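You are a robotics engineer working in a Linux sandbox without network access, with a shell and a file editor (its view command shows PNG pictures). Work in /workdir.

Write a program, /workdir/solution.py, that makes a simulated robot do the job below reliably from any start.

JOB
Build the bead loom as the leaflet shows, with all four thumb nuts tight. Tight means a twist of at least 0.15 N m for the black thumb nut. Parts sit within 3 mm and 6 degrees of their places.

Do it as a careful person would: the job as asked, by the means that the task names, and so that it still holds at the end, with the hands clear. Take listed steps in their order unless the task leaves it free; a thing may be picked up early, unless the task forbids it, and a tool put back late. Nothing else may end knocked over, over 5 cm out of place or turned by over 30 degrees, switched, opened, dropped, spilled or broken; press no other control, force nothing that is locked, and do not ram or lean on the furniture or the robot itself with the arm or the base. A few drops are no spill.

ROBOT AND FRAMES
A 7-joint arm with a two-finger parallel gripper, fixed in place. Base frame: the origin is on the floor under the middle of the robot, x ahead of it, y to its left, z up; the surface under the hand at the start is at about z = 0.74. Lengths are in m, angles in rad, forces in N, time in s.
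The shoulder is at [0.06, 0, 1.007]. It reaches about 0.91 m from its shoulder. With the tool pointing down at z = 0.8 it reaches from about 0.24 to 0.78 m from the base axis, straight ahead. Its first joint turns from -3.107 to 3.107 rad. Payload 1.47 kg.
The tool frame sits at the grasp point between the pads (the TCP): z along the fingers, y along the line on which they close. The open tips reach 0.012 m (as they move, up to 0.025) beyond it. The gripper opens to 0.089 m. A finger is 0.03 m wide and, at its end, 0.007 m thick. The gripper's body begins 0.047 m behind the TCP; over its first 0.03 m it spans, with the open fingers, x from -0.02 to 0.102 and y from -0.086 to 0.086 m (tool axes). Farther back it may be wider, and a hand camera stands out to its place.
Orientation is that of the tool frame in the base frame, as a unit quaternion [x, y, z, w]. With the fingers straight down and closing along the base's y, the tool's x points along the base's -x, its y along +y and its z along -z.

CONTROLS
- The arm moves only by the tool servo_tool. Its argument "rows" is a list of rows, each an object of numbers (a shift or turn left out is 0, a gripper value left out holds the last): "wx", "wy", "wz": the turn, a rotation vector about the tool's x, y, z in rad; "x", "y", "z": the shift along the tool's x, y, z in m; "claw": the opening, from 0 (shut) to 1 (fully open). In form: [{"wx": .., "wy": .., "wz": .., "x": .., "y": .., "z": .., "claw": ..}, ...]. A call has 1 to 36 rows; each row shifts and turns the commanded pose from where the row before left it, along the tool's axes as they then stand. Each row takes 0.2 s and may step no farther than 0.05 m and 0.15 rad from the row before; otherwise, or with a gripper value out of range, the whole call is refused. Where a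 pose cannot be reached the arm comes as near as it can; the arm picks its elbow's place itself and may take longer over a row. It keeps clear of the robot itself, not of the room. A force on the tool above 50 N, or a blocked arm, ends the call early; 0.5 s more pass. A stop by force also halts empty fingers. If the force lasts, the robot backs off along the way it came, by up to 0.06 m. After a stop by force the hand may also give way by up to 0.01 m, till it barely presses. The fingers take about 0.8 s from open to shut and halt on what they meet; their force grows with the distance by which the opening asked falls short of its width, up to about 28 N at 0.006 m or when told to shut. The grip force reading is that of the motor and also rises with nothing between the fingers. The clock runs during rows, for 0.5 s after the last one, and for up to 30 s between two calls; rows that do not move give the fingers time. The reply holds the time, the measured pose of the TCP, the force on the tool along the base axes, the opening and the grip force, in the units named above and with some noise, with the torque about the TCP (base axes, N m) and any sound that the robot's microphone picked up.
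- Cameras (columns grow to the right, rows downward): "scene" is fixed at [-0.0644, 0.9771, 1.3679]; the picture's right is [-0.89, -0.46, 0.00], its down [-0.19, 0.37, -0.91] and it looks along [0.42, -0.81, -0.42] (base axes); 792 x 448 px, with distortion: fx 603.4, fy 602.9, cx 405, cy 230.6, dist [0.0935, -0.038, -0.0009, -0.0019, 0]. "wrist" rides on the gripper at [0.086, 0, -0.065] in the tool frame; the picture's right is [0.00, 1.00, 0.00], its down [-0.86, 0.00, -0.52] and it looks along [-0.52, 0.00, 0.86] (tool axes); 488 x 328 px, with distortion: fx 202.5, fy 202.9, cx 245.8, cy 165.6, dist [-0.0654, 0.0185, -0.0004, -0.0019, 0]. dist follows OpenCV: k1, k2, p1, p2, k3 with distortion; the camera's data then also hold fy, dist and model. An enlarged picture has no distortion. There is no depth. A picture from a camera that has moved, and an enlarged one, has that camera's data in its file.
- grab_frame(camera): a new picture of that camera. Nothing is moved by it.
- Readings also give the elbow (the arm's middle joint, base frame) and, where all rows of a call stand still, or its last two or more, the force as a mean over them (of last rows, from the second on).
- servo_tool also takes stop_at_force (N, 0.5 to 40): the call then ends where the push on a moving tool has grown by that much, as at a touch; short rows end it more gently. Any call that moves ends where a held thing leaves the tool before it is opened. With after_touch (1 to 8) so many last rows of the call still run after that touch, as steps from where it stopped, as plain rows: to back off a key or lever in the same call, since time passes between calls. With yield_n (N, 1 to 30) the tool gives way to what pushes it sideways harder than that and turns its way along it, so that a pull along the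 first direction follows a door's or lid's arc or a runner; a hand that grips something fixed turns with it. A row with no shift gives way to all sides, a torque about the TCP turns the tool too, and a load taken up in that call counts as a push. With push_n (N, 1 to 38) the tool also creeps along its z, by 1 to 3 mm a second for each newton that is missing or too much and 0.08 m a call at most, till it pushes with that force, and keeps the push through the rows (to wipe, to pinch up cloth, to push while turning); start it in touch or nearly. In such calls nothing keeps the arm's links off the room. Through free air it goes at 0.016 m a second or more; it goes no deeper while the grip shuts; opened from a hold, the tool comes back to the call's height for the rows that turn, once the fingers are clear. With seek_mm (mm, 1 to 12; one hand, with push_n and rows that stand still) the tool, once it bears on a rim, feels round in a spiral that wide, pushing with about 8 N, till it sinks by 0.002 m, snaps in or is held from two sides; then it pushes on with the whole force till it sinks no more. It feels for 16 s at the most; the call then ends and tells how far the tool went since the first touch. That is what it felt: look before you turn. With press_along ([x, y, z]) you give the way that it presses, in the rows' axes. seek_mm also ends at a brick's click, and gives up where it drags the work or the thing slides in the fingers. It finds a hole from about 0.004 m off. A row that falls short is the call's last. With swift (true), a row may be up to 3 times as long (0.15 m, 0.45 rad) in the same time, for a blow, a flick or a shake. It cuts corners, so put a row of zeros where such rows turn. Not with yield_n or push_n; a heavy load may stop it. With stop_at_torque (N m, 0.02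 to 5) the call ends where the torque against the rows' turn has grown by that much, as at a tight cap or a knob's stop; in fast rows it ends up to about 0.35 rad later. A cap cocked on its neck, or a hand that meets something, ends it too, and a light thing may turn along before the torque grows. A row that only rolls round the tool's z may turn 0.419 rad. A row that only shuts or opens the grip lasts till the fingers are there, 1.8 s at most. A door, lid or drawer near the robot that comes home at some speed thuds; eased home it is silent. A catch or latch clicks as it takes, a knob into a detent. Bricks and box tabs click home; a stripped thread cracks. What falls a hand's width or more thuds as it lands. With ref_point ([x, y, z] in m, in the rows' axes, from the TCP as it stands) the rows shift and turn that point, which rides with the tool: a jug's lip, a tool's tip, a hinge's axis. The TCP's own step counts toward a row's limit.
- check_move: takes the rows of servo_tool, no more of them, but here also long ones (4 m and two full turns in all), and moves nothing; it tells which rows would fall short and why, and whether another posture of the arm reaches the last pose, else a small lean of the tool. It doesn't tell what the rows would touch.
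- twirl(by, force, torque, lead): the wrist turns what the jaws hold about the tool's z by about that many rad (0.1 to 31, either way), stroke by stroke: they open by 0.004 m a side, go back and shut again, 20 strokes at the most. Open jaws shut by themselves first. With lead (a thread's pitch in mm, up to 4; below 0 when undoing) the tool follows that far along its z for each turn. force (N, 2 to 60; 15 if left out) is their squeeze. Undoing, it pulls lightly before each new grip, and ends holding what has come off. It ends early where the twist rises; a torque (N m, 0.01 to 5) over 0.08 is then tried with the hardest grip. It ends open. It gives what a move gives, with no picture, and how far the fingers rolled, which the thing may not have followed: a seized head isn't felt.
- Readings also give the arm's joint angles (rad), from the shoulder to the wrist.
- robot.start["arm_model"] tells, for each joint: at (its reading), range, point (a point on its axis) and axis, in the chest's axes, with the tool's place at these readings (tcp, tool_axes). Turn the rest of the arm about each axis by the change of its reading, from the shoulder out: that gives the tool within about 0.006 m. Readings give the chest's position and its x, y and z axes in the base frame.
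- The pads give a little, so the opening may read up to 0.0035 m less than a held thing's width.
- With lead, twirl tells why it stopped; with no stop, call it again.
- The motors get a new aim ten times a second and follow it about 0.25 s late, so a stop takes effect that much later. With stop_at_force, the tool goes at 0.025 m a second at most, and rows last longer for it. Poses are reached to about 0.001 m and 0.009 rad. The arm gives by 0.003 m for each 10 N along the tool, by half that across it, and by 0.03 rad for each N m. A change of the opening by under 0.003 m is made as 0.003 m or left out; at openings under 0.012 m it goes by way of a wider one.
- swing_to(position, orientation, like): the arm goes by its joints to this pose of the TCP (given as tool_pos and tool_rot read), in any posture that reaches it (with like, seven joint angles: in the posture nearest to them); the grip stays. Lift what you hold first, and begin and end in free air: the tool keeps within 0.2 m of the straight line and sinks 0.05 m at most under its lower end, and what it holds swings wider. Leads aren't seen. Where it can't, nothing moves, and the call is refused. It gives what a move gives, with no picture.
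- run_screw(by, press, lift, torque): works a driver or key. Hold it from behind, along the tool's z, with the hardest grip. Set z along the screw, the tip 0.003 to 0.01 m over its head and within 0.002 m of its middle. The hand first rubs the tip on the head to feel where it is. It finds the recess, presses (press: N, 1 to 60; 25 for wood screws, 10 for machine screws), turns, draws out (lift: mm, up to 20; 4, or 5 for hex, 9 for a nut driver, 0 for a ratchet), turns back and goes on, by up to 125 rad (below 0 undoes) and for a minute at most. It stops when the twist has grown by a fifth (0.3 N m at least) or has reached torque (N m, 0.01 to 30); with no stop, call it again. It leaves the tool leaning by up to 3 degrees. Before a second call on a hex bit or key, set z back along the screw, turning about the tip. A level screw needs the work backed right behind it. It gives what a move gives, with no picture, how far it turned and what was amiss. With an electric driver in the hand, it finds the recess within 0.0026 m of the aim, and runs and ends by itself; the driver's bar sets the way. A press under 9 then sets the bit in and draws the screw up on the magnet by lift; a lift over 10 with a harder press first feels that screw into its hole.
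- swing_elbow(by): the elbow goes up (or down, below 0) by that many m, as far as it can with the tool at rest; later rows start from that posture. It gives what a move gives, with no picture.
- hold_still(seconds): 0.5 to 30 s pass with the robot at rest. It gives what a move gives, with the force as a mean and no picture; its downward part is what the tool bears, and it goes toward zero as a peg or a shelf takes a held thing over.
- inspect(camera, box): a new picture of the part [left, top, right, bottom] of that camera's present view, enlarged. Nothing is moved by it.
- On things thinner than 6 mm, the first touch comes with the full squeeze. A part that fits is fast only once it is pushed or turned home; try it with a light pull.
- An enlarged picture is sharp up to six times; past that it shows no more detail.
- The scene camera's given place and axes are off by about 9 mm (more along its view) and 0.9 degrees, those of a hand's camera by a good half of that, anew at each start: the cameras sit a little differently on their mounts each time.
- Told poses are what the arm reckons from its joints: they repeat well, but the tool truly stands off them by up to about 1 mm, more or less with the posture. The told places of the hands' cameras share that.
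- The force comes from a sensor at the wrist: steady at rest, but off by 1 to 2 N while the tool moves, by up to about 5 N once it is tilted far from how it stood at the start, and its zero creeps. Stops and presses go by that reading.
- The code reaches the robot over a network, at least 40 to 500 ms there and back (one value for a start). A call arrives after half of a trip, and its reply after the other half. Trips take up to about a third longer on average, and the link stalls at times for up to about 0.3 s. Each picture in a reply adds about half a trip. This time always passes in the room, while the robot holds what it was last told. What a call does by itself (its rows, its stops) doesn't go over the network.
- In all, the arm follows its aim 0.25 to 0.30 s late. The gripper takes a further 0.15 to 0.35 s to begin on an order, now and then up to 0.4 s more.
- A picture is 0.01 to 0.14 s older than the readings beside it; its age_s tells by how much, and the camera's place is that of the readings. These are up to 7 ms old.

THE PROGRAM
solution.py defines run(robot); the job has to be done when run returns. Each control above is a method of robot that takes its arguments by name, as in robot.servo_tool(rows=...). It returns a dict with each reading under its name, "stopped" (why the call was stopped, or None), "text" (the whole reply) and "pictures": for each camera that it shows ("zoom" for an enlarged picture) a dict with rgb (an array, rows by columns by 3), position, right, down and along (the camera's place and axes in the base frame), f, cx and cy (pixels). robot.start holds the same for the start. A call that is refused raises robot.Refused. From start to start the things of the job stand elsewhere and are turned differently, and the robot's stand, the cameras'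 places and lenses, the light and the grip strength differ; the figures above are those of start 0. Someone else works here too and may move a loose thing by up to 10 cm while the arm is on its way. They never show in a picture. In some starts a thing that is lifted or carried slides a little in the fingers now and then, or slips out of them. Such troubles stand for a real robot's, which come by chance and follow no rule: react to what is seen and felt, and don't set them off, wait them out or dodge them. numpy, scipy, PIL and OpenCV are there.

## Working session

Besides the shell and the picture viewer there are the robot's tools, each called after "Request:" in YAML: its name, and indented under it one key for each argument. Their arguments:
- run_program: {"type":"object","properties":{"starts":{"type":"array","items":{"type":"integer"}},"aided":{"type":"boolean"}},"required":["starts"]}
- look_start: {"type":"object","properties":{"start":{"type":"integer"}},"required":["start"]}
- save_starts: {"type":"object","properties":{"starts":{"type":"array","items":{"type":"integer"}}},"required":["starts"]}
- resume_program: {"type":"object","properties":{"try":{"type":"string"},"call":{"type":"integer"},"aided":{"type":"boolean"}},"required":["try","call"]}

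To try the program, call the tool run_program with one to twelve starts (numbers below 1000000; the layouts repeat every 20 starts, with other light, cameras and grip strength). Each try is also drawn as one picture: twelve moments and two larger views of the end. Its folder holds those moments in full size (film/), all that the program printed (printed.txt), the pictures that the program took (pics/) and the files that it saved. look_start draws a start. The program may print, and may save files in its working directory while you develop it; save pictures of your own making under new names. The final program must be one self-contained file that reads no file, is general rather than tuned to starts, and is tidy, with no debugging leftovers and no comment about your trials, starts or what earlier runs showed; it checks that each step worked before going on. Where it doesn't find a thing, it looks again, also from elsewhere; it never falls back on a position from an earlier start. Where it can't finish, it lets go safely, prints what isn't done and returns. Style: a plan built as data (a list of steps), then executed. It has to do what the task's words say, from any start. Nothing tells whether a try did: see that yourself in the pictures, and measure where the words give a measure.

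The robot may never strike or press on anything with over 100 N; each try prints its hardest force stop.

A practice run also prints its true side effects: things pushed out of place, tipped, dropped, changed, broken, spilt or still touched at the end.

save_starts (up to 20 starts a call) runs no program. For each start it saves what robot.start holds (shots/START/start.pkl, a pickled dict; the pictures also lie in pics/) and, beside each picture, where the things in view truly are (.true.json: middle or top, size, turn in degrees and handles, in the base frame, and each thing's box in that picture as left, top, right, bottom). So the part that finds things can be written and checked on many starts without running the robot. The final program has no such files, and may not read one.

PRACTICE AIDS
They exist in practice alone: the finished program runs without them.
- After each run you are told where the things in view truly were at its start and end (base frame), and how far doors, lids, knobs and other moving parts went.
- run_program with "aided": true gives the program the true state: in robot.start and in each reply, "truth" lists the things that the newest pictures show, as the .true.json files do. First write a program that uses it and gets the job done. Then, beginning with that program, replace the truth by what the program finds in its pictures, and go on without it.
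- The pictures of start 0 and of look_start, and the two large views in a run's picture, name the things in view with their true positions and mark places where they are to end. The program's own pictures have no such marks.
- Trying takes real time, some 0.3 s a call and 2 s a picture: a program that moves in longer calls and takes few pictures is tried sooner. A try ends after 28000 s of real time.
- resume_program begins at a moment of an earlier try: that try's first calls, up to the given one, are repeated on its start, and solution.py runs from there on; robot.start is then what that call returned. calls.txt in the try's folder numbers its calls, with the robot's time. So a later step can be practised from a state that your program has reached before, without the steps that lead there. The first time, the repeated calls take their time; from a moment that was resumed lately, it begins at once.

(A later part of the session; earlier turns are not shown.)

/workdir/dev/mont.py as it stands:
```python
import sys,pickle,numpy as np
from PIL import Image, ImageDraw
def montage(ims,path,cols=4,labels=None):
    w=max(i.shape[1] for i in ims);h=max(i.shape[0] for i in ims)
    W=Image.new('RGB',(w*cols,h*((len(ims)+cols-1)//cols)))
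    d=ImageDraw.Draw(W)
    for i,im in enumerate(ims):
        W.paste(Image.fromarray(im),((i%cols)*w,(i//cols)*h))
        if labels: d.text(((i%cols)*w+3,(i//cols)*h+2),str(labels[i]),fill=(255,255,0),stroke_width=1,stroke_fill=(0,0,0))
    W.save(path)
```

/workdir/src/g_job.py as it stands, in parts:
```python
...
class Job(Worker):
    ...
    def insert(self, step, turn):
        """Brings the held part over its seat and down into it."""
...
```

View /workdir/pics/c.png

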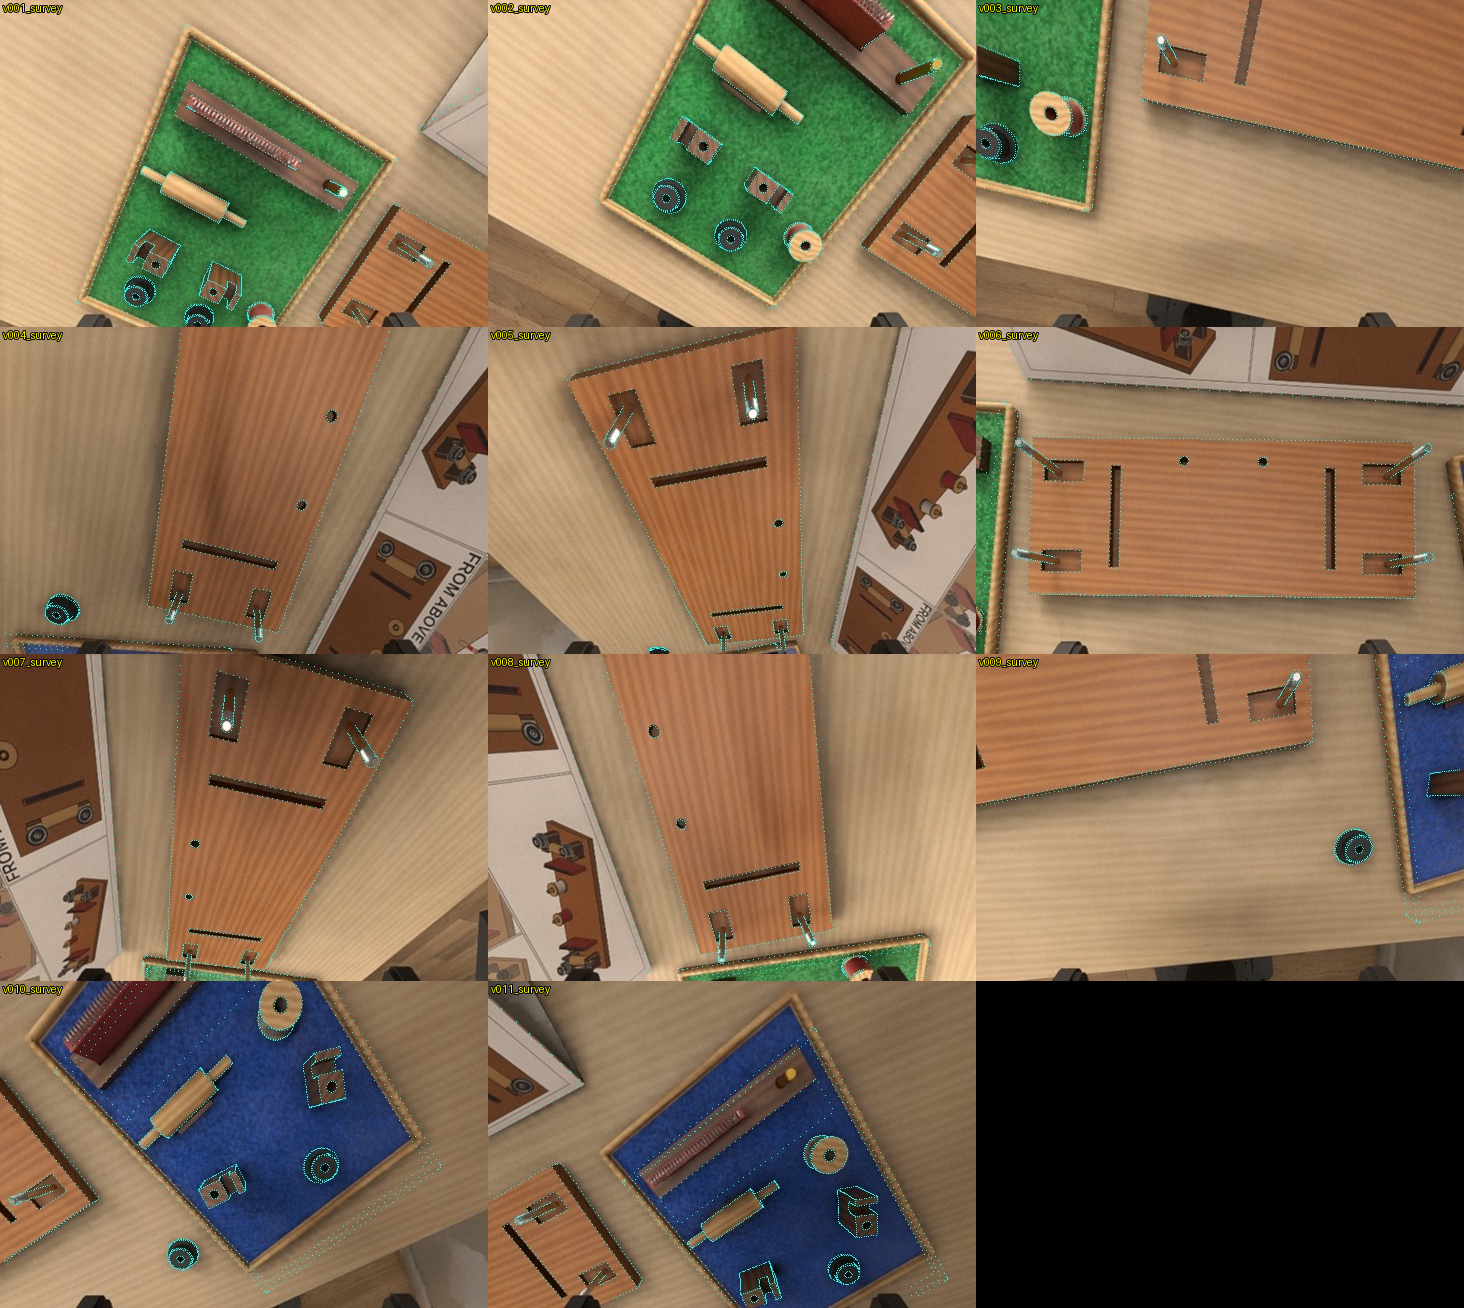

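```bash
cd /workdir; for s in 4 5 6 8; do echo "#### $s"; cut -c1-200 runs/011_start$s/log.txt | grep -v "adopt\|candidates\|relocate" | head -90; done
```

```text
#### 4
sketch [0.49 0.28 0.36 0.81]
calibrated 0.863
tray [0.66 0.24 0.2  0.23 0.67 0.23 0.24 0.17]
tray [0.86 0.22 0.2  0.19 0.74 0.18 0.19 0.19]
== comb 1 53.0
  move True cost 1.0 0.1 0.1 width 0.008 0.022 0.016
  seen 0.65 [ 1.95 -2.75 -0.42] polar [-0.03 -0.02 -0.94] joints [ 1.34  0.95  0.18  1.   -0.2   1.18 -0.85]
  grip 7.9 error [-0.25 -0.32  0.07] [-0.3, -0.5, 0.2]
  held 0.97 [ 3.63 -0.39  0.55] [0.05 0.6  0.  ] slid 1.00 [ 5.03 -0.42  2.38] [ 0.19  5.29 -0.  ]
   bed 0.88 [-0.2   0.15  0.08] [-0.01 -0.01  0.02]
  held 0.90 [-0.05 -0.43 -0.06] [-0.01 -0.04 -0.01] slid 0.78 [ 7.03 -0.73 -0.51] [ 0.85 12.8  -0.23]
   bed 0.95 [-0.44  0.09  0.01] [ 0.04 -0.02 -0.  ]
  touch [ 0.79  0.25 -7.18] [-0.3, -0.6, 1.0]
  press False 7.1 -> 6.6 [-4.0, -4.8, 14.7] None 184.8
  press True 6.6 -> -1.2 [-0.1, -1.4, 1.8] stopped in row 4: it sank and bears again, or is held from two sides; the commanded pose is now the measured one 194.2
   bed 0.92 [-2.32 -1.72 -0.07] [0.02 0.   0.15]
  seated 0.87 free 0.75 [5.06 5.72 4.46]
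== comb 2 197.4
  move True cost 0.5 0.1 0.1 width 0.008 0.022 0.016
  seen 0.68 [-0.87  0.49  0.17] polar [ 0.   -0.    1.05] joints [ 0.33  0.62 -0.01  1.52  0.01  1.    1.04]
  grip 7.9 error [ 0.7  -0.37 -0.12] [0.0, 0.0, 0.7]
  held 0.83 [-1.44 -0.14  0.1 ] [ 0.02 -0.28  0.06] slid 0.90 [ 1.43 -0.38  7.44] [0.21 4.85 0.27]
   bed 0.77 [ 0.59 -0.17  0.08] [-0.    0.01  0.05]
  held 0.85 [-0.03  0.18  0.02] [-0.17  0.6   0.04] slid 0.86 [0.62 0.29 2.66] [-0.2   4.56 -0.05]
   bed 0.87 [-0.01 -0.14  0.13] [-0.01  0.01  0.06]
  touch [ -0.6   -0.09 -13.22] [-0.2, -1.0, 0.7]
  press False 13.2 -> 0.6 [-6.4, -2.0, 12.1] None 222.3
   bed 0.84 [ 0.09 -0.11 -0.09] [-0.02 -0.   -0.01]
  seated 0.83 free 0.88 [ 1.31 -1.71  1.4 ]
== pin 1 226.2
  move True cost 0.5 0.0 0.0 width 0.008 0.022 0.016
  STOP the arm fell short [0.71 0.14 0.84] [ 0.18  0.83  0.04  1.19 -0.03  1.13 -0.1 ] 0.022 [-0.3, -0.4, 0.2]
  MISHAP the arm fell short [0.71 0.14 0.84] 233.7
  move True cost 0.5 0.0 0.0 width 0.008 0.022 0.016
  seen 0.77 [-0.98 -0.42 -0.24] polar [ 0.   -0.   -0.11] joints [ 0.15  0.82  0.1   1.23 -0.08  1.09 -0.07]
  grip 7.9 error [0.16 0.28 0.12] [-0.1, 0.0, 0.3]
  held 1.00 [ 0.37 -0.06 -0.16] [-0.02  0.61  0.  ] slid 1.00 [ 0.99 -0.05 -1.05] [-0.06  0.11 -0.  ]
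   bed 0.96 [ 0.18 -0.19  0.02] [0.01 0.03 0.02]
  held 1.00 [ 0.04 -0.29 -0.03] [ 0.02 -0.21 -0.  ] slid 1.00 [ 0.47 -0.29 -0.73] [ 0.   -0.67 -0.  ]
   bed 1.00 [-0.26  0.36 -0.03] [ 0.    0.05 -0.03]
  touch [ 0.18  0.52 -9.21] [-0.7, -0.7, 0.7]
  press False 9.2 -> 8.1 [-3.1, -3.1, 14.6] None 276.4
  press True 8.1 -> -3.9 [4.3, -0.8, 9.2] None 294.0
  STOP the arm fell short [0.38 0.38 0.84] [ 0.5   0.27  0.38  2.1  -0.15  0.79 -0.01] 0.016 [-0.6, -0.1, 0.3]
  MISHAP the arm fell short [0.38 0.38 0.84] 297.8
  MISHAP no way to take a pin [0.72 0.2  0.74] 311.7
UNFINISHED pin 1: no way to take a pin
== pin 2 316.4
  MISHAP no way to take a pin [0.72 0.2  0.74] 316.4
  MISHAP no way to take a pin [0.73 0.19 0.74] 334.5
gone pin [0.73 0.19 0.74]
  MISHAP no way to take a pin [0.7  0.08 0.75] 355.7
UNFINISHED pin 2: no way to take a pin
== red reel 365.6
  move True cost 1.3 0.1 0.0 width 0.03 0.044 0.038
  seen 0.71 [ 0.51 -0.    0.28] polar [-0.    0.   -0.84] joints [ 1.38  0.35 -0.03  1.99  0.01  0.81 -0.84]
  grip 30.4 error [ 0.65 -0.16 -0.31] [-0.4, -0.6, 1.1]
  held 0.87 [-0.39 -0.23 -0.06] [0.03 0.09 0.  ] slid 0.87 [-0.39 -0.24 -0.07] [0.06 0.09 0.  ]
   bed 0.94 [-0.24 -0.36  0.14] [-0.    0.06  0.03]
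  held 0.85 [-0.06  0.05 -0.  ] [ 0.01  0.02 -0.  ] slid 0.85 [-0.1   0.05  0.05] [ 0.03  0.03 -0.  ]
   bed 0.98 [ 0.07  0.11 -0.09] [0.01 0.02 0.01]
  touch [ 0.27  0.22 -0.15] [-0.4, -0.8, 1.1]
  press False 0.1 -> 0.1 [-2.3, -2.6, 6.9] None 399.6
   bed 0.93 [-0.35  0.23 -0.01] [-0.    0.04 -0.08]
  seated 0.78 free 0.77 [0.93 0.25 0.06]
== white reel 403.9
  move True cost 1.4 0.1 0.0 width 0.03 0.044 0.038
  seen 0.74 [-0.2  -0.29  0.12] polar [-0.   -0.   -0.09] joints [ 0.16  0.09 -0.02  2.32 -0.01  0.73 -0.09]
  grip 30.0 error [-0.81  0.37 -0.65] [-0.4, -0.7, 0.5]
  held 0.85 [-0.21 -0.49 -0.4 ] [-0.11  0.18  0.  ] slid 0.83 [ 0.01 -0.4  -0.7 ] [-0.33  0.11 -0.  ]
   bed 0.97 [ 0.3  -0.2  -0.17] [ 0.01 -0.    0.09]
  held 0.85 [ 0.13  0.45 -0.26] [-0.09 -0.13  0.  ] slid 0.85 [ 0.21  0.5  -0.36] [-0.21 -0.15  0.  ]
   bed 0.99 [-0.12 -0.27 -0.07] [-0.01  0.02  0.02]
  touch [-0.36 -0.1  -0.31] [-0.2, -0.2, 0.9]
  press False 0.3 -> 0.3 [-1.6, -1.6, 5.1] None 433.4
   bed 1.00 [ 0.1   0.36 -0.21] [-0.02  0.01 -0.01]
  seated 0.81 free 0.81 [0.7  0.32 0.08]
review white reel
  seated 0.81 free 0.78 [1.87 0.88 7.38]
review pin 1
  seated 0.59 free 0.71 [ 1.47 -2.91  1.77]
review comb 2
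  seated 0.79 free 0.84 [0.56 4.91 2.14]
review red reel
  seated 0.77 free 0.80 [0.54 0.03 1.24]
review comb 1
  seated 0.95 free 0.91 [0.36 3.75 2.37]
END 461.2 ['post 1', 'post 2', 'post 3', 'post 4', 'roller 1', 'roller 2', 'thumb nut 1', 'thumb nut 2', 'thumb nut 3', 'thumb nut 4', 'pin 1', 'pin 2']
#### 5
sketch [0.42 0.42 0.54 0.65]
calibrated 0.838
tray [0.82 0.16 0.18 0.18 0.74 0.14 0.21 0.19]
tray [0.76 0.23 0.27 0.21 0.68 0.21 0.26 0.23]
== comb 1 54.0
  move True cost 0.5 0.2 0.0 width 0.008 0.022 0.016
  seen 0.75 [0.07 0.4  0.08] polar [-0.    0.   -1.23] joints [ 1.12  0.75  0.01  1.35 -0.01  1.05 -1.23]
  grip 8.0 error [1.04 0.43 0.04] [-0.1, 0.1, 0.0]
  held 0.94 [0.57 0.59 0.  ] [0.06 0.2  0.15] slid 0.96 [0.6  0.36 0.11] [0.17 0.27 0.39]
   bed 0.83 [-0.18 -0.15  0.23] [-0.03  0.02 -0.05]
  held 0.90 [0.22 0.14 0.04] [-0.13 -0.68  0.02] slid 0.93 [0.16 0.23 0.1 ] [-0.17 -0.71 -0.06]
   bed 0.90 [0.5  0.17 0.09] [0.05 0.01 0.02]
  touch [ 0.11 -0.27  0.21] [0.1, -0.1, 0.5]
  press False -0.2 -> -0.3 [-6.7, -4.9, 16.0] None 112.7
  STOP the arm fell short [0.5  0.36 0.84] [ 1.    0.5  -0.36  1.78  0.22  0.89 -0.01] 0.016 [0.1, -0.2, -0.5]
  MISHAP the arm fell short [0.5  0.36 0.84] 116.3
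  move False cost 1.0 0.1 0.0 width 0.008 0.022 0.016
  seen 0.65 [-0.38 -0.49  0.22] polar [-0.    0.    0.87] joints [ 0.29  1.04 -0.21  0.84  0.19  1.27  0.8 ]
  grip 8.0 error [-0.41  0.32 -0.44] [-0.2, -0.1, -0.1]
  held 0.95 [-0.1   0.69 -0.09] [ 0.27 -0.03  0.02] slid 0.94 [-0.12  0.43 -0.49] [ 0.56 -0.05  0.05]
  set down [ 0.17  0.01 -0.05]
  move False cost 0.5 0.0 0.0 width 0.008 0.022 0.016
  seen 0.64 [ 0.22 -0.11 -0.04] polar [-0.    0.   -0.05] joints [ 0.45  0.38  0.03  1.88 -0.01  0.89 -0.04]
  grip 8.0 error [ 0.21 -0.05 -0.49] [-0.1, 0.1, -0.2]
  held 0.99 [-0.31  0.74  0.06] [ 0.1  -0.54  0.14] slid 1.00 [-0.45  0.34  0.54] [ 0.24 -0.46  0.6 ]
  set down [0.04 0.47 0.59]
UNFINISHED comb 1: None
== comb 2 185.3
  move True cost 0.5 0.0 0.0 width 0.008 0.022 0.016
  seen 0.67 [0.12 0.   0.03] polar [-0.    0.   -0.05] joints [ 0.45  0.38  0.04  1.88 -0.02  0.88 -0.03]
  grip 8.0 error [-0.35 -0.49 -0.42] [-0.3, 0.0, -0.7]
  held 0.99 [-0.66  0.62  0.07] [ 0.05 -0.48  0.1 ] slid 0.99 [-0.88  0.5   0.96] [ 0.16 -0.29  0.2 ]
   bed 0.83 [-0.09  0.11  0.2 ] [-0.    0.02  0.11]
  held 0.85 [-0.09  0.16  0.06] [-0.19  0.07  0.02] slid 0.88 [-1.06  0.02  3.92] [ 0.37  0.94 -0.15]
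   bed 0.87 [ 0.29 -0.31  0.06] [-0.01 -0.    0.03]
  touch [-0.37  0.65  0.22] [-0.2, 0.3, 0.3]
  press False -0.2 -> -0.6 [-8.7, -3.2, 16.4] None 205.6
  STOP the arm fell short [0.6  0.2  0.84] [ 0.34  0.49  0.02  1.76 -0.01  0.89 -0.19] 0.016 [0.0, 0.2, -0.8]
  MISHAP the arm fell short [0.6  0.2  0.84] 209.2
#### 6
sketch [0.47 0.43 0.43 0.8 ]
calibrated 0.866
tray [0.75 0.18 0.23 0.13 0.4  0.2  0.25 0.15]
tray [0.83 0.19 0.26 0.17 0.38 0.18 0.26 0.19]
== comb 1 60.1
  move True cost 0.5 0.2 0.0 width 0.008 0.022 0.016
  seen 0.58 [ 1.14 -0.69  0.1 ] polar [-0.   -0.    1.23] joints [ 0.39  0.78 -0.24  1.32  0.18  1.06  1.14]
  grip 8.1 error [-0.01 -0.27 -0.3 ] [0.1, 0.0, 0.1]
  held 0.71 [ 2.3  -0.61 -0.19] [0.15 1.83 0.05] slid 0.92 [ 3.5  -0.9  -3.49] [-0.17  1.73  0.6 ]
   bed 0.86 [0.02 0.02 0.2 ] [ 0.01 -0.    0.04]
  held 0.94 [ 3.58 -0.29 -0.34] [0.25 2.49 0.07] slid 0.89 [-0.32  1.16  5.86] [-0.1   5.75 -0.41]
   bed 0.89 [ 0.44 -0.19  0.12] [-0.06 -0.02 -0.07]
  touch [ -1.07  -0.65 -18.03] [1.4, 2.6, 0.8]
  press False 18.1 -> 14.4 [3.3, 2.0, 10.4] None 113.6
  press True 14.4 -> 13.5 [-4.0, -1.0, 6.2] None 130.6
  held 0.71 [-5.3   1.44  0.49] [-0.42 -1.64 -0.23] slid 0.89 [-7.6   1.65  6.62] [-0.72 -1.64 -0.27]
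   bed 0.84 [ 1.86 -1.91 -0.08] [ 0.01 -0.01  0.7 ]
  held 0.86 [ 2.27 -0.01  0.09] [-0.13  1.22 -0.08] slid 0.87 [ 1.9  -0.22  3.38] [0.16 2.8  0.22]
   bed 0.88 [-0.14 -0.11  0.24] [-0.01  0.01 -0.01]
  touch [-0.59  0.1  -6.83] [0.6, 0.1, 0.5]
  press False 6.9 -> 6.6 [-3.5, -1.4, 13.4] None 142.8
  press True 6.6 -> 0.6 [2.2, -1.8, 6.9] None 159.8
   bed 0.86 [-1.69 -3.05  0.08] [-0.01  0.02 -0.14]
  seated 0.93 free 0.96 [1.02 2.08 0.98]
== comb 2 163.8
  move True cost 0.5 0.1 0.1 width 0.008 0.022 0.016
  seen 0.56 [0.28 0.39 0.18] polar [ 0.    0.   -1.01] joints [ 1.29  0.71  0.    1.38 -0.    1.06 -1.01]
  grip 8.1 error [ 0.29 -0.23  0.18] [0.4, 0.0, 0.0]
  held 0.97 [ 0.1   0.14 -0.17] [ 0.04 -0.55 -0.15] slid 0.98 [ 0.46  0.22 -2.2 ] [-0.07 -1.15 -0.29]
   bed 0.81 [-0.28  0.12 -0.01] [ 0.    0.01 -0.05]
  held 0.91 [-0.1   0.42  0.05] [-0.21 -0.02 -0.01] slid 0.87 [-0.04  0.47  0.14] [-0.16  0.06 -0.16]
   bed 0.83 [ 0.13 -0.31  0.12] [ 0.02 -0.    0.  ]
  touch [ 0.13 -0.65 -0.56] [0.2, -0.2, 0.6]
  press False 0.6 -> -0.0 [-4.2, -5.0, 16.1] None 196.8
  STOP the arm fell short [0.37 0.39 0.84] [ 1.3   0.3  -0.42  2.09  0.17  0.78  0.67] 0.016 [0.1, -0.1, 0.4]
  MISHAP the arm fell short [0.37 0.39 0.84] 201.3
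#### 8
sketch [0.54 0.51 0.42 0.74]
calibrated 0.864
tray [0.84 0.22 0.2  0.16 0.73 0.23 0.23 0.19]
tray [0.83 0.27 0.29 0.19 0.72 0.28 0.29 0.18]
== comb 1 48.8
  move True cost 0.5 0.1 0.1 width 0.008 0.022 0.016
  seen 0.61 [-0.53  1.21  0.08] polar [-0.   -0.    1.03] joints [ 0.21  1.06 -0.01  0.8   0.01  1.28  1.03]
  grip 8.0 error [ 0.13 -0.32  0.18] [0.1, -0.3, 0.1]
  held 0.97 [0.24 0.57 0.09] [-0.16 -0.28  0.08] slid 0.97 [-0.08  0.58  1.54] [-0.12  0.05  0.04]
   bed 0.86 [-0.72 -0.06 -0.02] [-0.01 -0.   -0.06]
  held 0.96 [ 0.2  -0.19  0.11] [-0.15 -0.12  0.01] slid 0.89 [-0.28 -0.37  2.47] [-0.31  0.49  0.32]
   bed 0.91 [0.14 0.38 0.27] [ 0.01  0.01 -0.01]
  touch [-0.08 -0.16 -8.34] [-0.3, 0.0, 0.3]
  press False 8.3 -> -0.7 [-2.7, -2.5, 6.9] None 153.6
   bed 0.88 [ 0.25 -0.02 -0.06] [ 0.02 -0.01  0.04]
  seated 0.82 free 0.84 [0.35 0.67 0.78]
== comb 2 156.9
  move True cost 0.5 0.1 0.1 width 0.008 0.022 0.016
  seen 0.74 [-0.1  -0.2   0.03] polar [ 0.   0.  -1.1] joints [ 1.2   0.87  0.03  1.11 -0.02  1.17 -1.09]
  grip 8.0 error [-0.27 -0.29  0.38] [0.0, 0.2, 0.2]
  held 0.75 [-0.91 -0.14  0.1 ] [-0.03 -0.31  0.11] slid 0.86 [0.36 0.03 4.91] [-0.02  2.54 -0.07]
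   bed 0.87 [ 0.27 -0.22 -0.05] [-0.02  0.01  0.07]
  held 0.89 [0.09 0.17 0.15] [ 0.14 -0.05  0.03] slid 0.93 [-0.53 -0.16  2.84] [0.23 0.6  0.23]
   bed 0.88 [ 0.03 -0.15 -0.02] [-0.05 -0.    0.01]
  touch [ 0.43 -0.08 -4.91] [0.0, 0.3, 0.7]
  press False 4.9 -> 1.8 [-6.2, -0.4, 12.5] None 187.7
   bed 0.87 [ 0.09 -0.03 -0.11] [-0.02 -0.01 -0.04]
  seated 0.89 free 0.96 [ 0.4  -3.09  1.11]
== pin 1 191.2
  move True cost 0.5 0.4 0.4 width 0.008 0.022 0.016
  seen 0.67 [-1.02  0.48 -0.13] polar [ 0.01 -0.17 -0.05] joints [ 0.11  1.11 -0.01  0.72  0.02  1.14 -0.06]
  grip 8.0 error [-0.26 -0.21  0.13] [0.3, 0.2, 0.3]
  held 0.92 [ 0.18 -0.31 -0.04] [-0.01  0.14 -0.  ] slid 0.92 [ 0.59 -0.28 -0.59] [ 0.   -0.12  0.  ]
   bed 0.67 [-0.48  0.06  0.16] [ 0.03  0.04 -0.19]
  held 0.93 [-0.21 -0.26 -0.05] [-0.02  0.06 -0.  ] slid 0.93 [-0.03 -0.22 -0.28] [-0.06 -0.06 -0.01]
   bed 0.96 [-0.38 -0.04 -0.17] [0.02 0.04 0.19]
  touch [-0.39  0.14  1.84] [0.4, 0.9, 0.8]
  press False -1.9 -> -1.9 [-4.1, -0.8, 15.3] None 220.8
  STOP the arm fell short [0.56 0.26 0.84] [ 0.35  0.36  0.14  2.02 -0.06  0.6  -0.04] 0.016 [0.1, 0.6, 0.0]
  MISHAP the arm fell short [0.56 0.26 0.84] 224.6
  move False cost 0.5 0.0 0.0 width 0.008 0.022 0.016
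  seen 0.39 [-0.33 -0.11 -0.26] polar [-0.    0.   -0.11] joints [ 0.96  0.74  0.18  1.38 -0.14  1.04 -0.03]
  grip 8.0 error [-0.45 -0.19  0.22] [0.1, -0.2, 0.6]
  held 1.00 [ 0.19 -0.09  0.15] [-0.02 -0.3  -0.  ] slid 1.00 [-0.23 -0.1   0.78] [0.   0.12 0.  ]
  set down [1.22 0.48 0.5 ]
  move False cost 0.3 0.0 0.0 width 0.008 0.022 0.016
  seen 0.45 [-0.54  0.61 -0.26] polar [-0.   -0.    0.02] joints [ 0.14  0.74 -0.17  1.34  0.12  1.07 -0.04]
  grip 8.0 error [-0.65  0.02  0.02] [0.3, -0.2, 0.4]
  held 0.00 [-0. -0. -0.] [-0.  0. -0.] slid 0.00 [-0. -0. -0.] [-0.  0. -0.]
  set down [ 0.21 -0.36 -0.26]
UNFINISHED pin 1: None
== pin 2 337.8
  move True cost 0.5 0.0 0.0 width 0.008 0.022 0.016
  seen 0.46 [-0.27 -0.47 -0.25] polar [-0.    0.    0.03] joints [ 0.13  0.74 -0.15  1.33  0.11  1.08 -0.03]
  grip 8.0 error [-0.23  0.05  0.13] [0.2, -0.2, 0.6]
  held 0.86 [ 0.28 -0.29 -0.08] [0.03 0.33 0.  ] slid 0.91 [ 0.75 -0.28 -0.79] [ 0.2  -0.07 -0.  ]
   bed 0.84 [-0.1  -0.04  0.04] [-0.03  0.02  0.01]
  held 1.00 [-0.23  0.09 -0.07] [ 0.01  0.04 -0.  ] slid 1.00 [-0.04  0.09 -0.35] [ 0.02 -0.16 -0.  ]
   bed 0.74 [-0.25 -0.16  0.26] [-0.07  0.03  0.04]
  touch [ 0.25 -0.6   2.26] [0.0, -0.4, 0.8]
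  press False -2.3 -> -2.8 [-4.3, -2.8, 14.4] None 358.6
  STOP the arm fell short [0.53 0.2  0.84] [ 0.41  0.29 -0.    2.06 -0.01  0.8   0.11] 0.016 [0.3, -0.2, 0.1]
  MISHAP the arm fell short [0.53 0.2  0.84] 362.0
```

```bash
cd /workdir; ls runs/011_start4 | head -30 | tail -18 | tr '\n' ' '; python - <<'E'
import sys,glob,cv2
sys.path.insert(0,'dev')
from mont import montage
F=[glob.glob(f'runs/011_start{s}/v{i:03d}_*.jpg')[0] for s,i in [(4,12),(4,13),(4,14),(4,15),(4,17),(4,18),(6,12),(6,13),(6,14)]]
montage([cv2.imread(f)[...,::-1].copy() for f in F],'pics/c.png',3,labels=[f[9:-4] for f in F])
E
```

```text
v006_survey.jpg v007_survey.jpg v008_survey.jpg v009_survey.jpg v010_survey.jpg v011_survey.jpg v012_tour.jpg v013_tour.jpg v014_tour.jpg v015_tour.jpg v016_tour.jpg v017_tour.jpg v018_tour.jpg v019_tour.jpg v020_tour.jpg v021_tour.jpg v022_tour.jpg v023_pick.jpg 
```

View /workdir/pics/c.png

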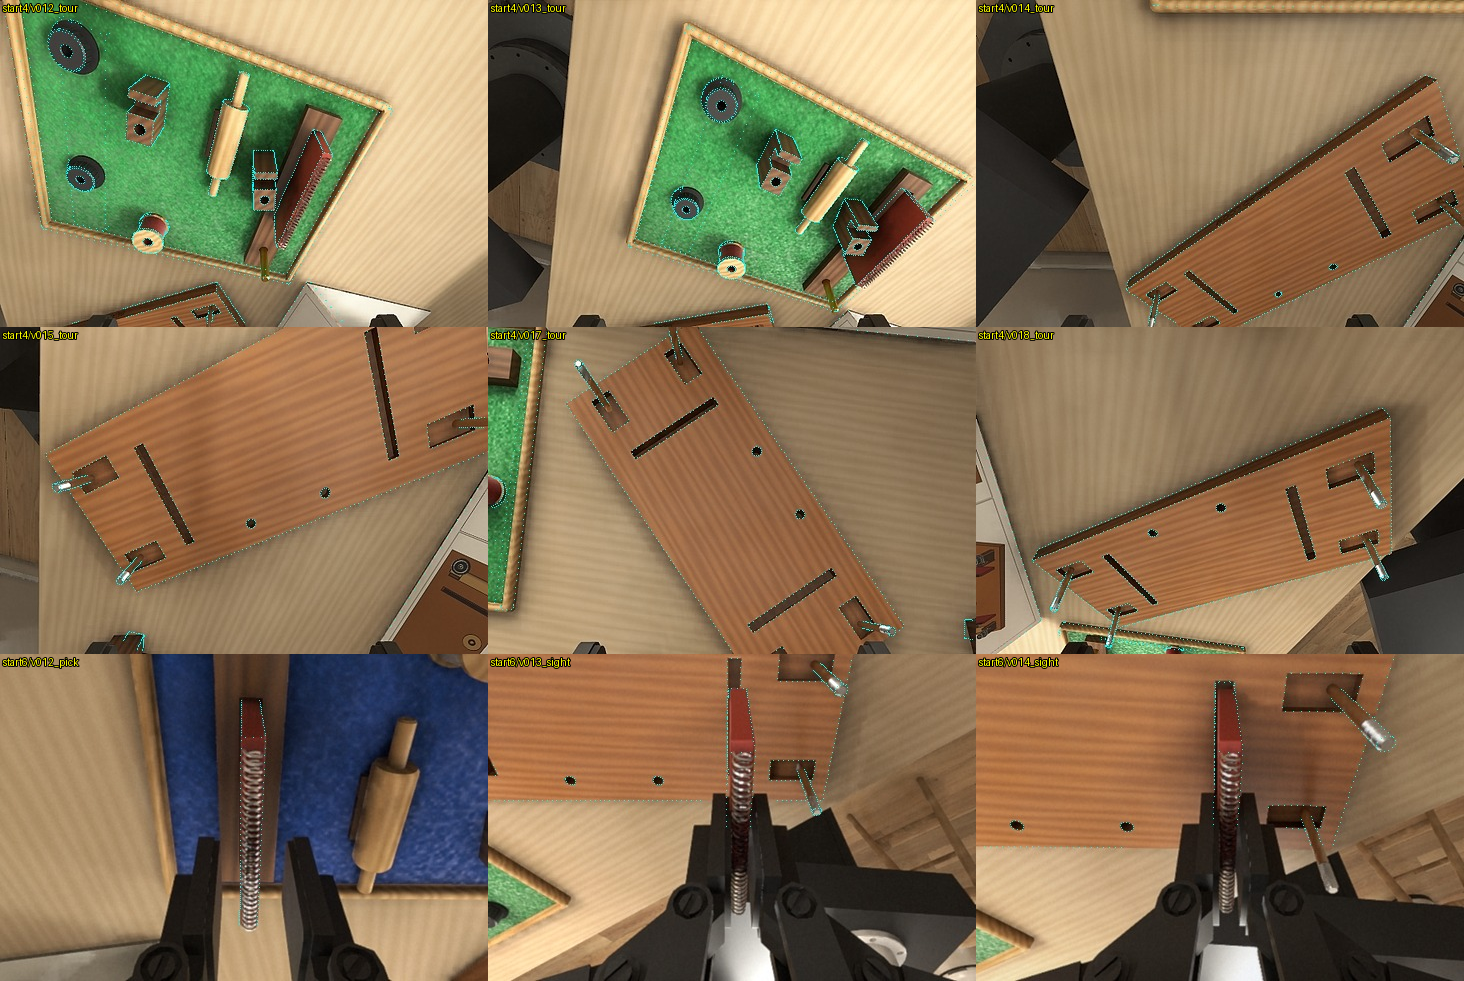

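```bash
cd /workdir; cat > solution.py <<'E'
import numpy as np
def run(robot):
    def p(tag,r): print(tag,r["tool_pos"],r["tool_rot"],r["contact_force"],r["opening"],r["stopped"])
    p("start",robot.start)
    from scipy.spatial.transform import Rotation
    R=Rotation.from_quat(robot.start["tool_rot"]).as_matrix()
    down=-R[2]
    r=robot.servo_tool(rows=[{"z":0.0}]*4,push_n=15,press_along=down.tolist());p("press",r);print(r["text"])
    p("open",robot.servo_tool(rows=[{"claw":0.18}]))
    p("still",robot.servo_tool(rows=[{"z":0.0}]*3))
    up=dict(zip("xyz",map(float,-down*0.01)))
    p("up10",robot.servo_tool(rows=[up,{"z":0.0}]))
    p("up10",robot.servo_tool(rows=[up,{"z":0.0}]))
    p("up30",robot.servo_tool(rows=[up]*3+[{"z":0.0}]))
E
sed -n 28,45p runs/011_start5/calls.txt
```

```text
28 88.8 s servo_tool
29 90.4 s swing_to
30 90.7 s inspect
31 92.0 s servo_tool
32 94.2 s servo_tool
33 95.8 s servo_tool
34 98.0 s servo_tool
35 103.3 s servo_tool
36 103.6 s inspect
37 105.7 s servo_tool
38 106.0 s inspect
39 107.3 s servo_tool
40 111.1 s servo_tool
41 112.7 s servo_tool
42 114.6 s servo_tool
43 116.3 s servo_tool
44 117.7 s servo_tool
45 119.1 s servo_tool
```

Request:
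resume_program:
  try: "011_start5"
  call: 40

```text
start 5: the program ran to its end; ended at 120 s after 6 calls; force stops 0; side effects: none; picture: runs/012_start5/film.png
truly, at the start (base frame, m): loom bed middle [0.548, 0.283, 0.773], turned -58.0 degrees; loom post middle [0.43, 0.47, 0.762], turned 71.0 degrees; loom post middle [0.278, 0.462, 0.767], turned 135.0 degrees; warp roller middle [0.279, 0.548, 0.755], turned -135.0 degrees; red warp comb middle [0.338, 0.585, 0.776], turned 45.0 degrees; reel pin middle [0.398, 0.525, 0.774], turned -45.0 degrees; red thread reel middle [0.286, 0.395, 0.76], turned 127.0 degrees; loom post middle [0.648, 0.049, 0.767], turned 42.0 degrees; loom post middle [0.732, -0.016, 0.767], turned 141.0 degrees; warp roller middle [0.724, 0.07, 0.755], turned -129.0 degrees; red warp comb middle [0.778, 0.114, 0.776], turned 51.0 degrees; reel pin middle [0.845, 0.061, 0.774], turned -39.0 degrees; white thread reel middle [0.801, 0.006, 0.76], turned -39.0 degrees; black thumb nut middle [0.223, 0.487, 0.753], turned 0.0 degrees; black thumb nut middle [0.237, 0.421, 0.753], turned -45.0 degrees; black thumb nut middle [0.641, -0.017, 0.753], turned -39.0 degrees
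truly, at the end (base frame, m): loom bed middle [0.548, 0.283, 0.773], turned -58.0 degrees; loom post middle [0.43, 0.47, 0.762], turned 71.0 degrees; loom post middle [0.278, 0.462, 0.767], turned 135.0 degrees; warp roller middle [0.279, 0.548, 0.755], turned -135.0 degrees; red warp comb middle [0.499, 0.364, 0.777], turned -58.0 degrees; reel pin middle [0.399, 0.526, 0.774], turned -45.0 degrees; red thread reel middle [0.286, 0.395, 0.76], turned 127.0 degrees; loom post middle [0.648, 0.049, 0.767], turned 42.0 degrees; loom post middle [0.732, -0.016, 0.767], turned 141.0 degrees; warp roller middle [0.724, 0.07, 0.755], turned -129.0 degrees; red warp comb middle [0.778, 0.114, 0.776], turned 51.0 degrees; reel pin middle [0.845, 0.061, 0.774], turned -39.0 degrees; white thread reel middle [0.801, 0.006, 0.76], turned -39.0 degrees; black thumb nut middle [0.223, 0.487, 0.753], turned 0.0 degrees; black thumb nut middle [0.237, 0.421, 0.753], turned -45.0 degrees; black thumb nut middle [0.641, -0.017, 0.753], turned -39.0 degrees
start [0.4994, 0.3646, 0.8061] [0.962, 0.273, -0.001, -0.001] [0.1, -0.1, 0.5] 0.008 stopped in row 15: the force on the tool changed by as much as was asked; the commanded pose now lies on the row's line, as far along as the tool got
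press [0.4997, 0.3648, 0.806] [0.962, 0.273, -0.002, -0.003] [-5.5, -3.4, 15.2] 0.008 None
time_s: 112.9
tool_pos: [0.4997, 0.3648, 0.806]
tool_rot: [0.962, 0.273, -0.002, -0.003]
contact_force: [-5.5, -3.4, 15.2]
mean force: [-5.35, -3.83, 13.36]
moment: [-0.19, 0.29, -0.01]
opening: 0.008
finger_force: 27.3
joint angles: [0.995, 0.564, -0.347, 1.791, 0.258, 0.834, -0.031]
elbow: [0.1831, 0.1569, 1.2279]
joints allow a turn about the tool's z of: [3.491, -3.84]
chest position: [-0.0003, -0.0003, 1.0069]
chest axes: [[1.0, 0.0, 0.0004], [0.0, 1.0, 0.0003], [-0.0004, -0.0003, 1.0]]
open [0.4996, 0.3646, 0.8061] [0.962, 0.273, -0.001, -0.001] [0.1, 0.2, -0.3] 0.0161 None
still [0.4996, 0.3646, 0.8061] [0.962, 0.273, -0.001, -0.001] [0.1, 0.2, -0.4] 0.0161 None
up10 [0.4996, 0.3646, 0.8073] [0.962, 0.273, -0.001, -0.001] [0.1, 0.2, -0.3] 0.0161 None
up10 [0.4992, 0.3645, 0.8167] [0.962, 0.273, -0.001, -0.001] [-0.1, 0.2, -0.4] 0.0161 None
up30 [0.4992, 0.3643, 0.847] [0.962, 0.273, 0.0, -0.002] [-0.3, -0.1, -0.3] 0.0161 None
```

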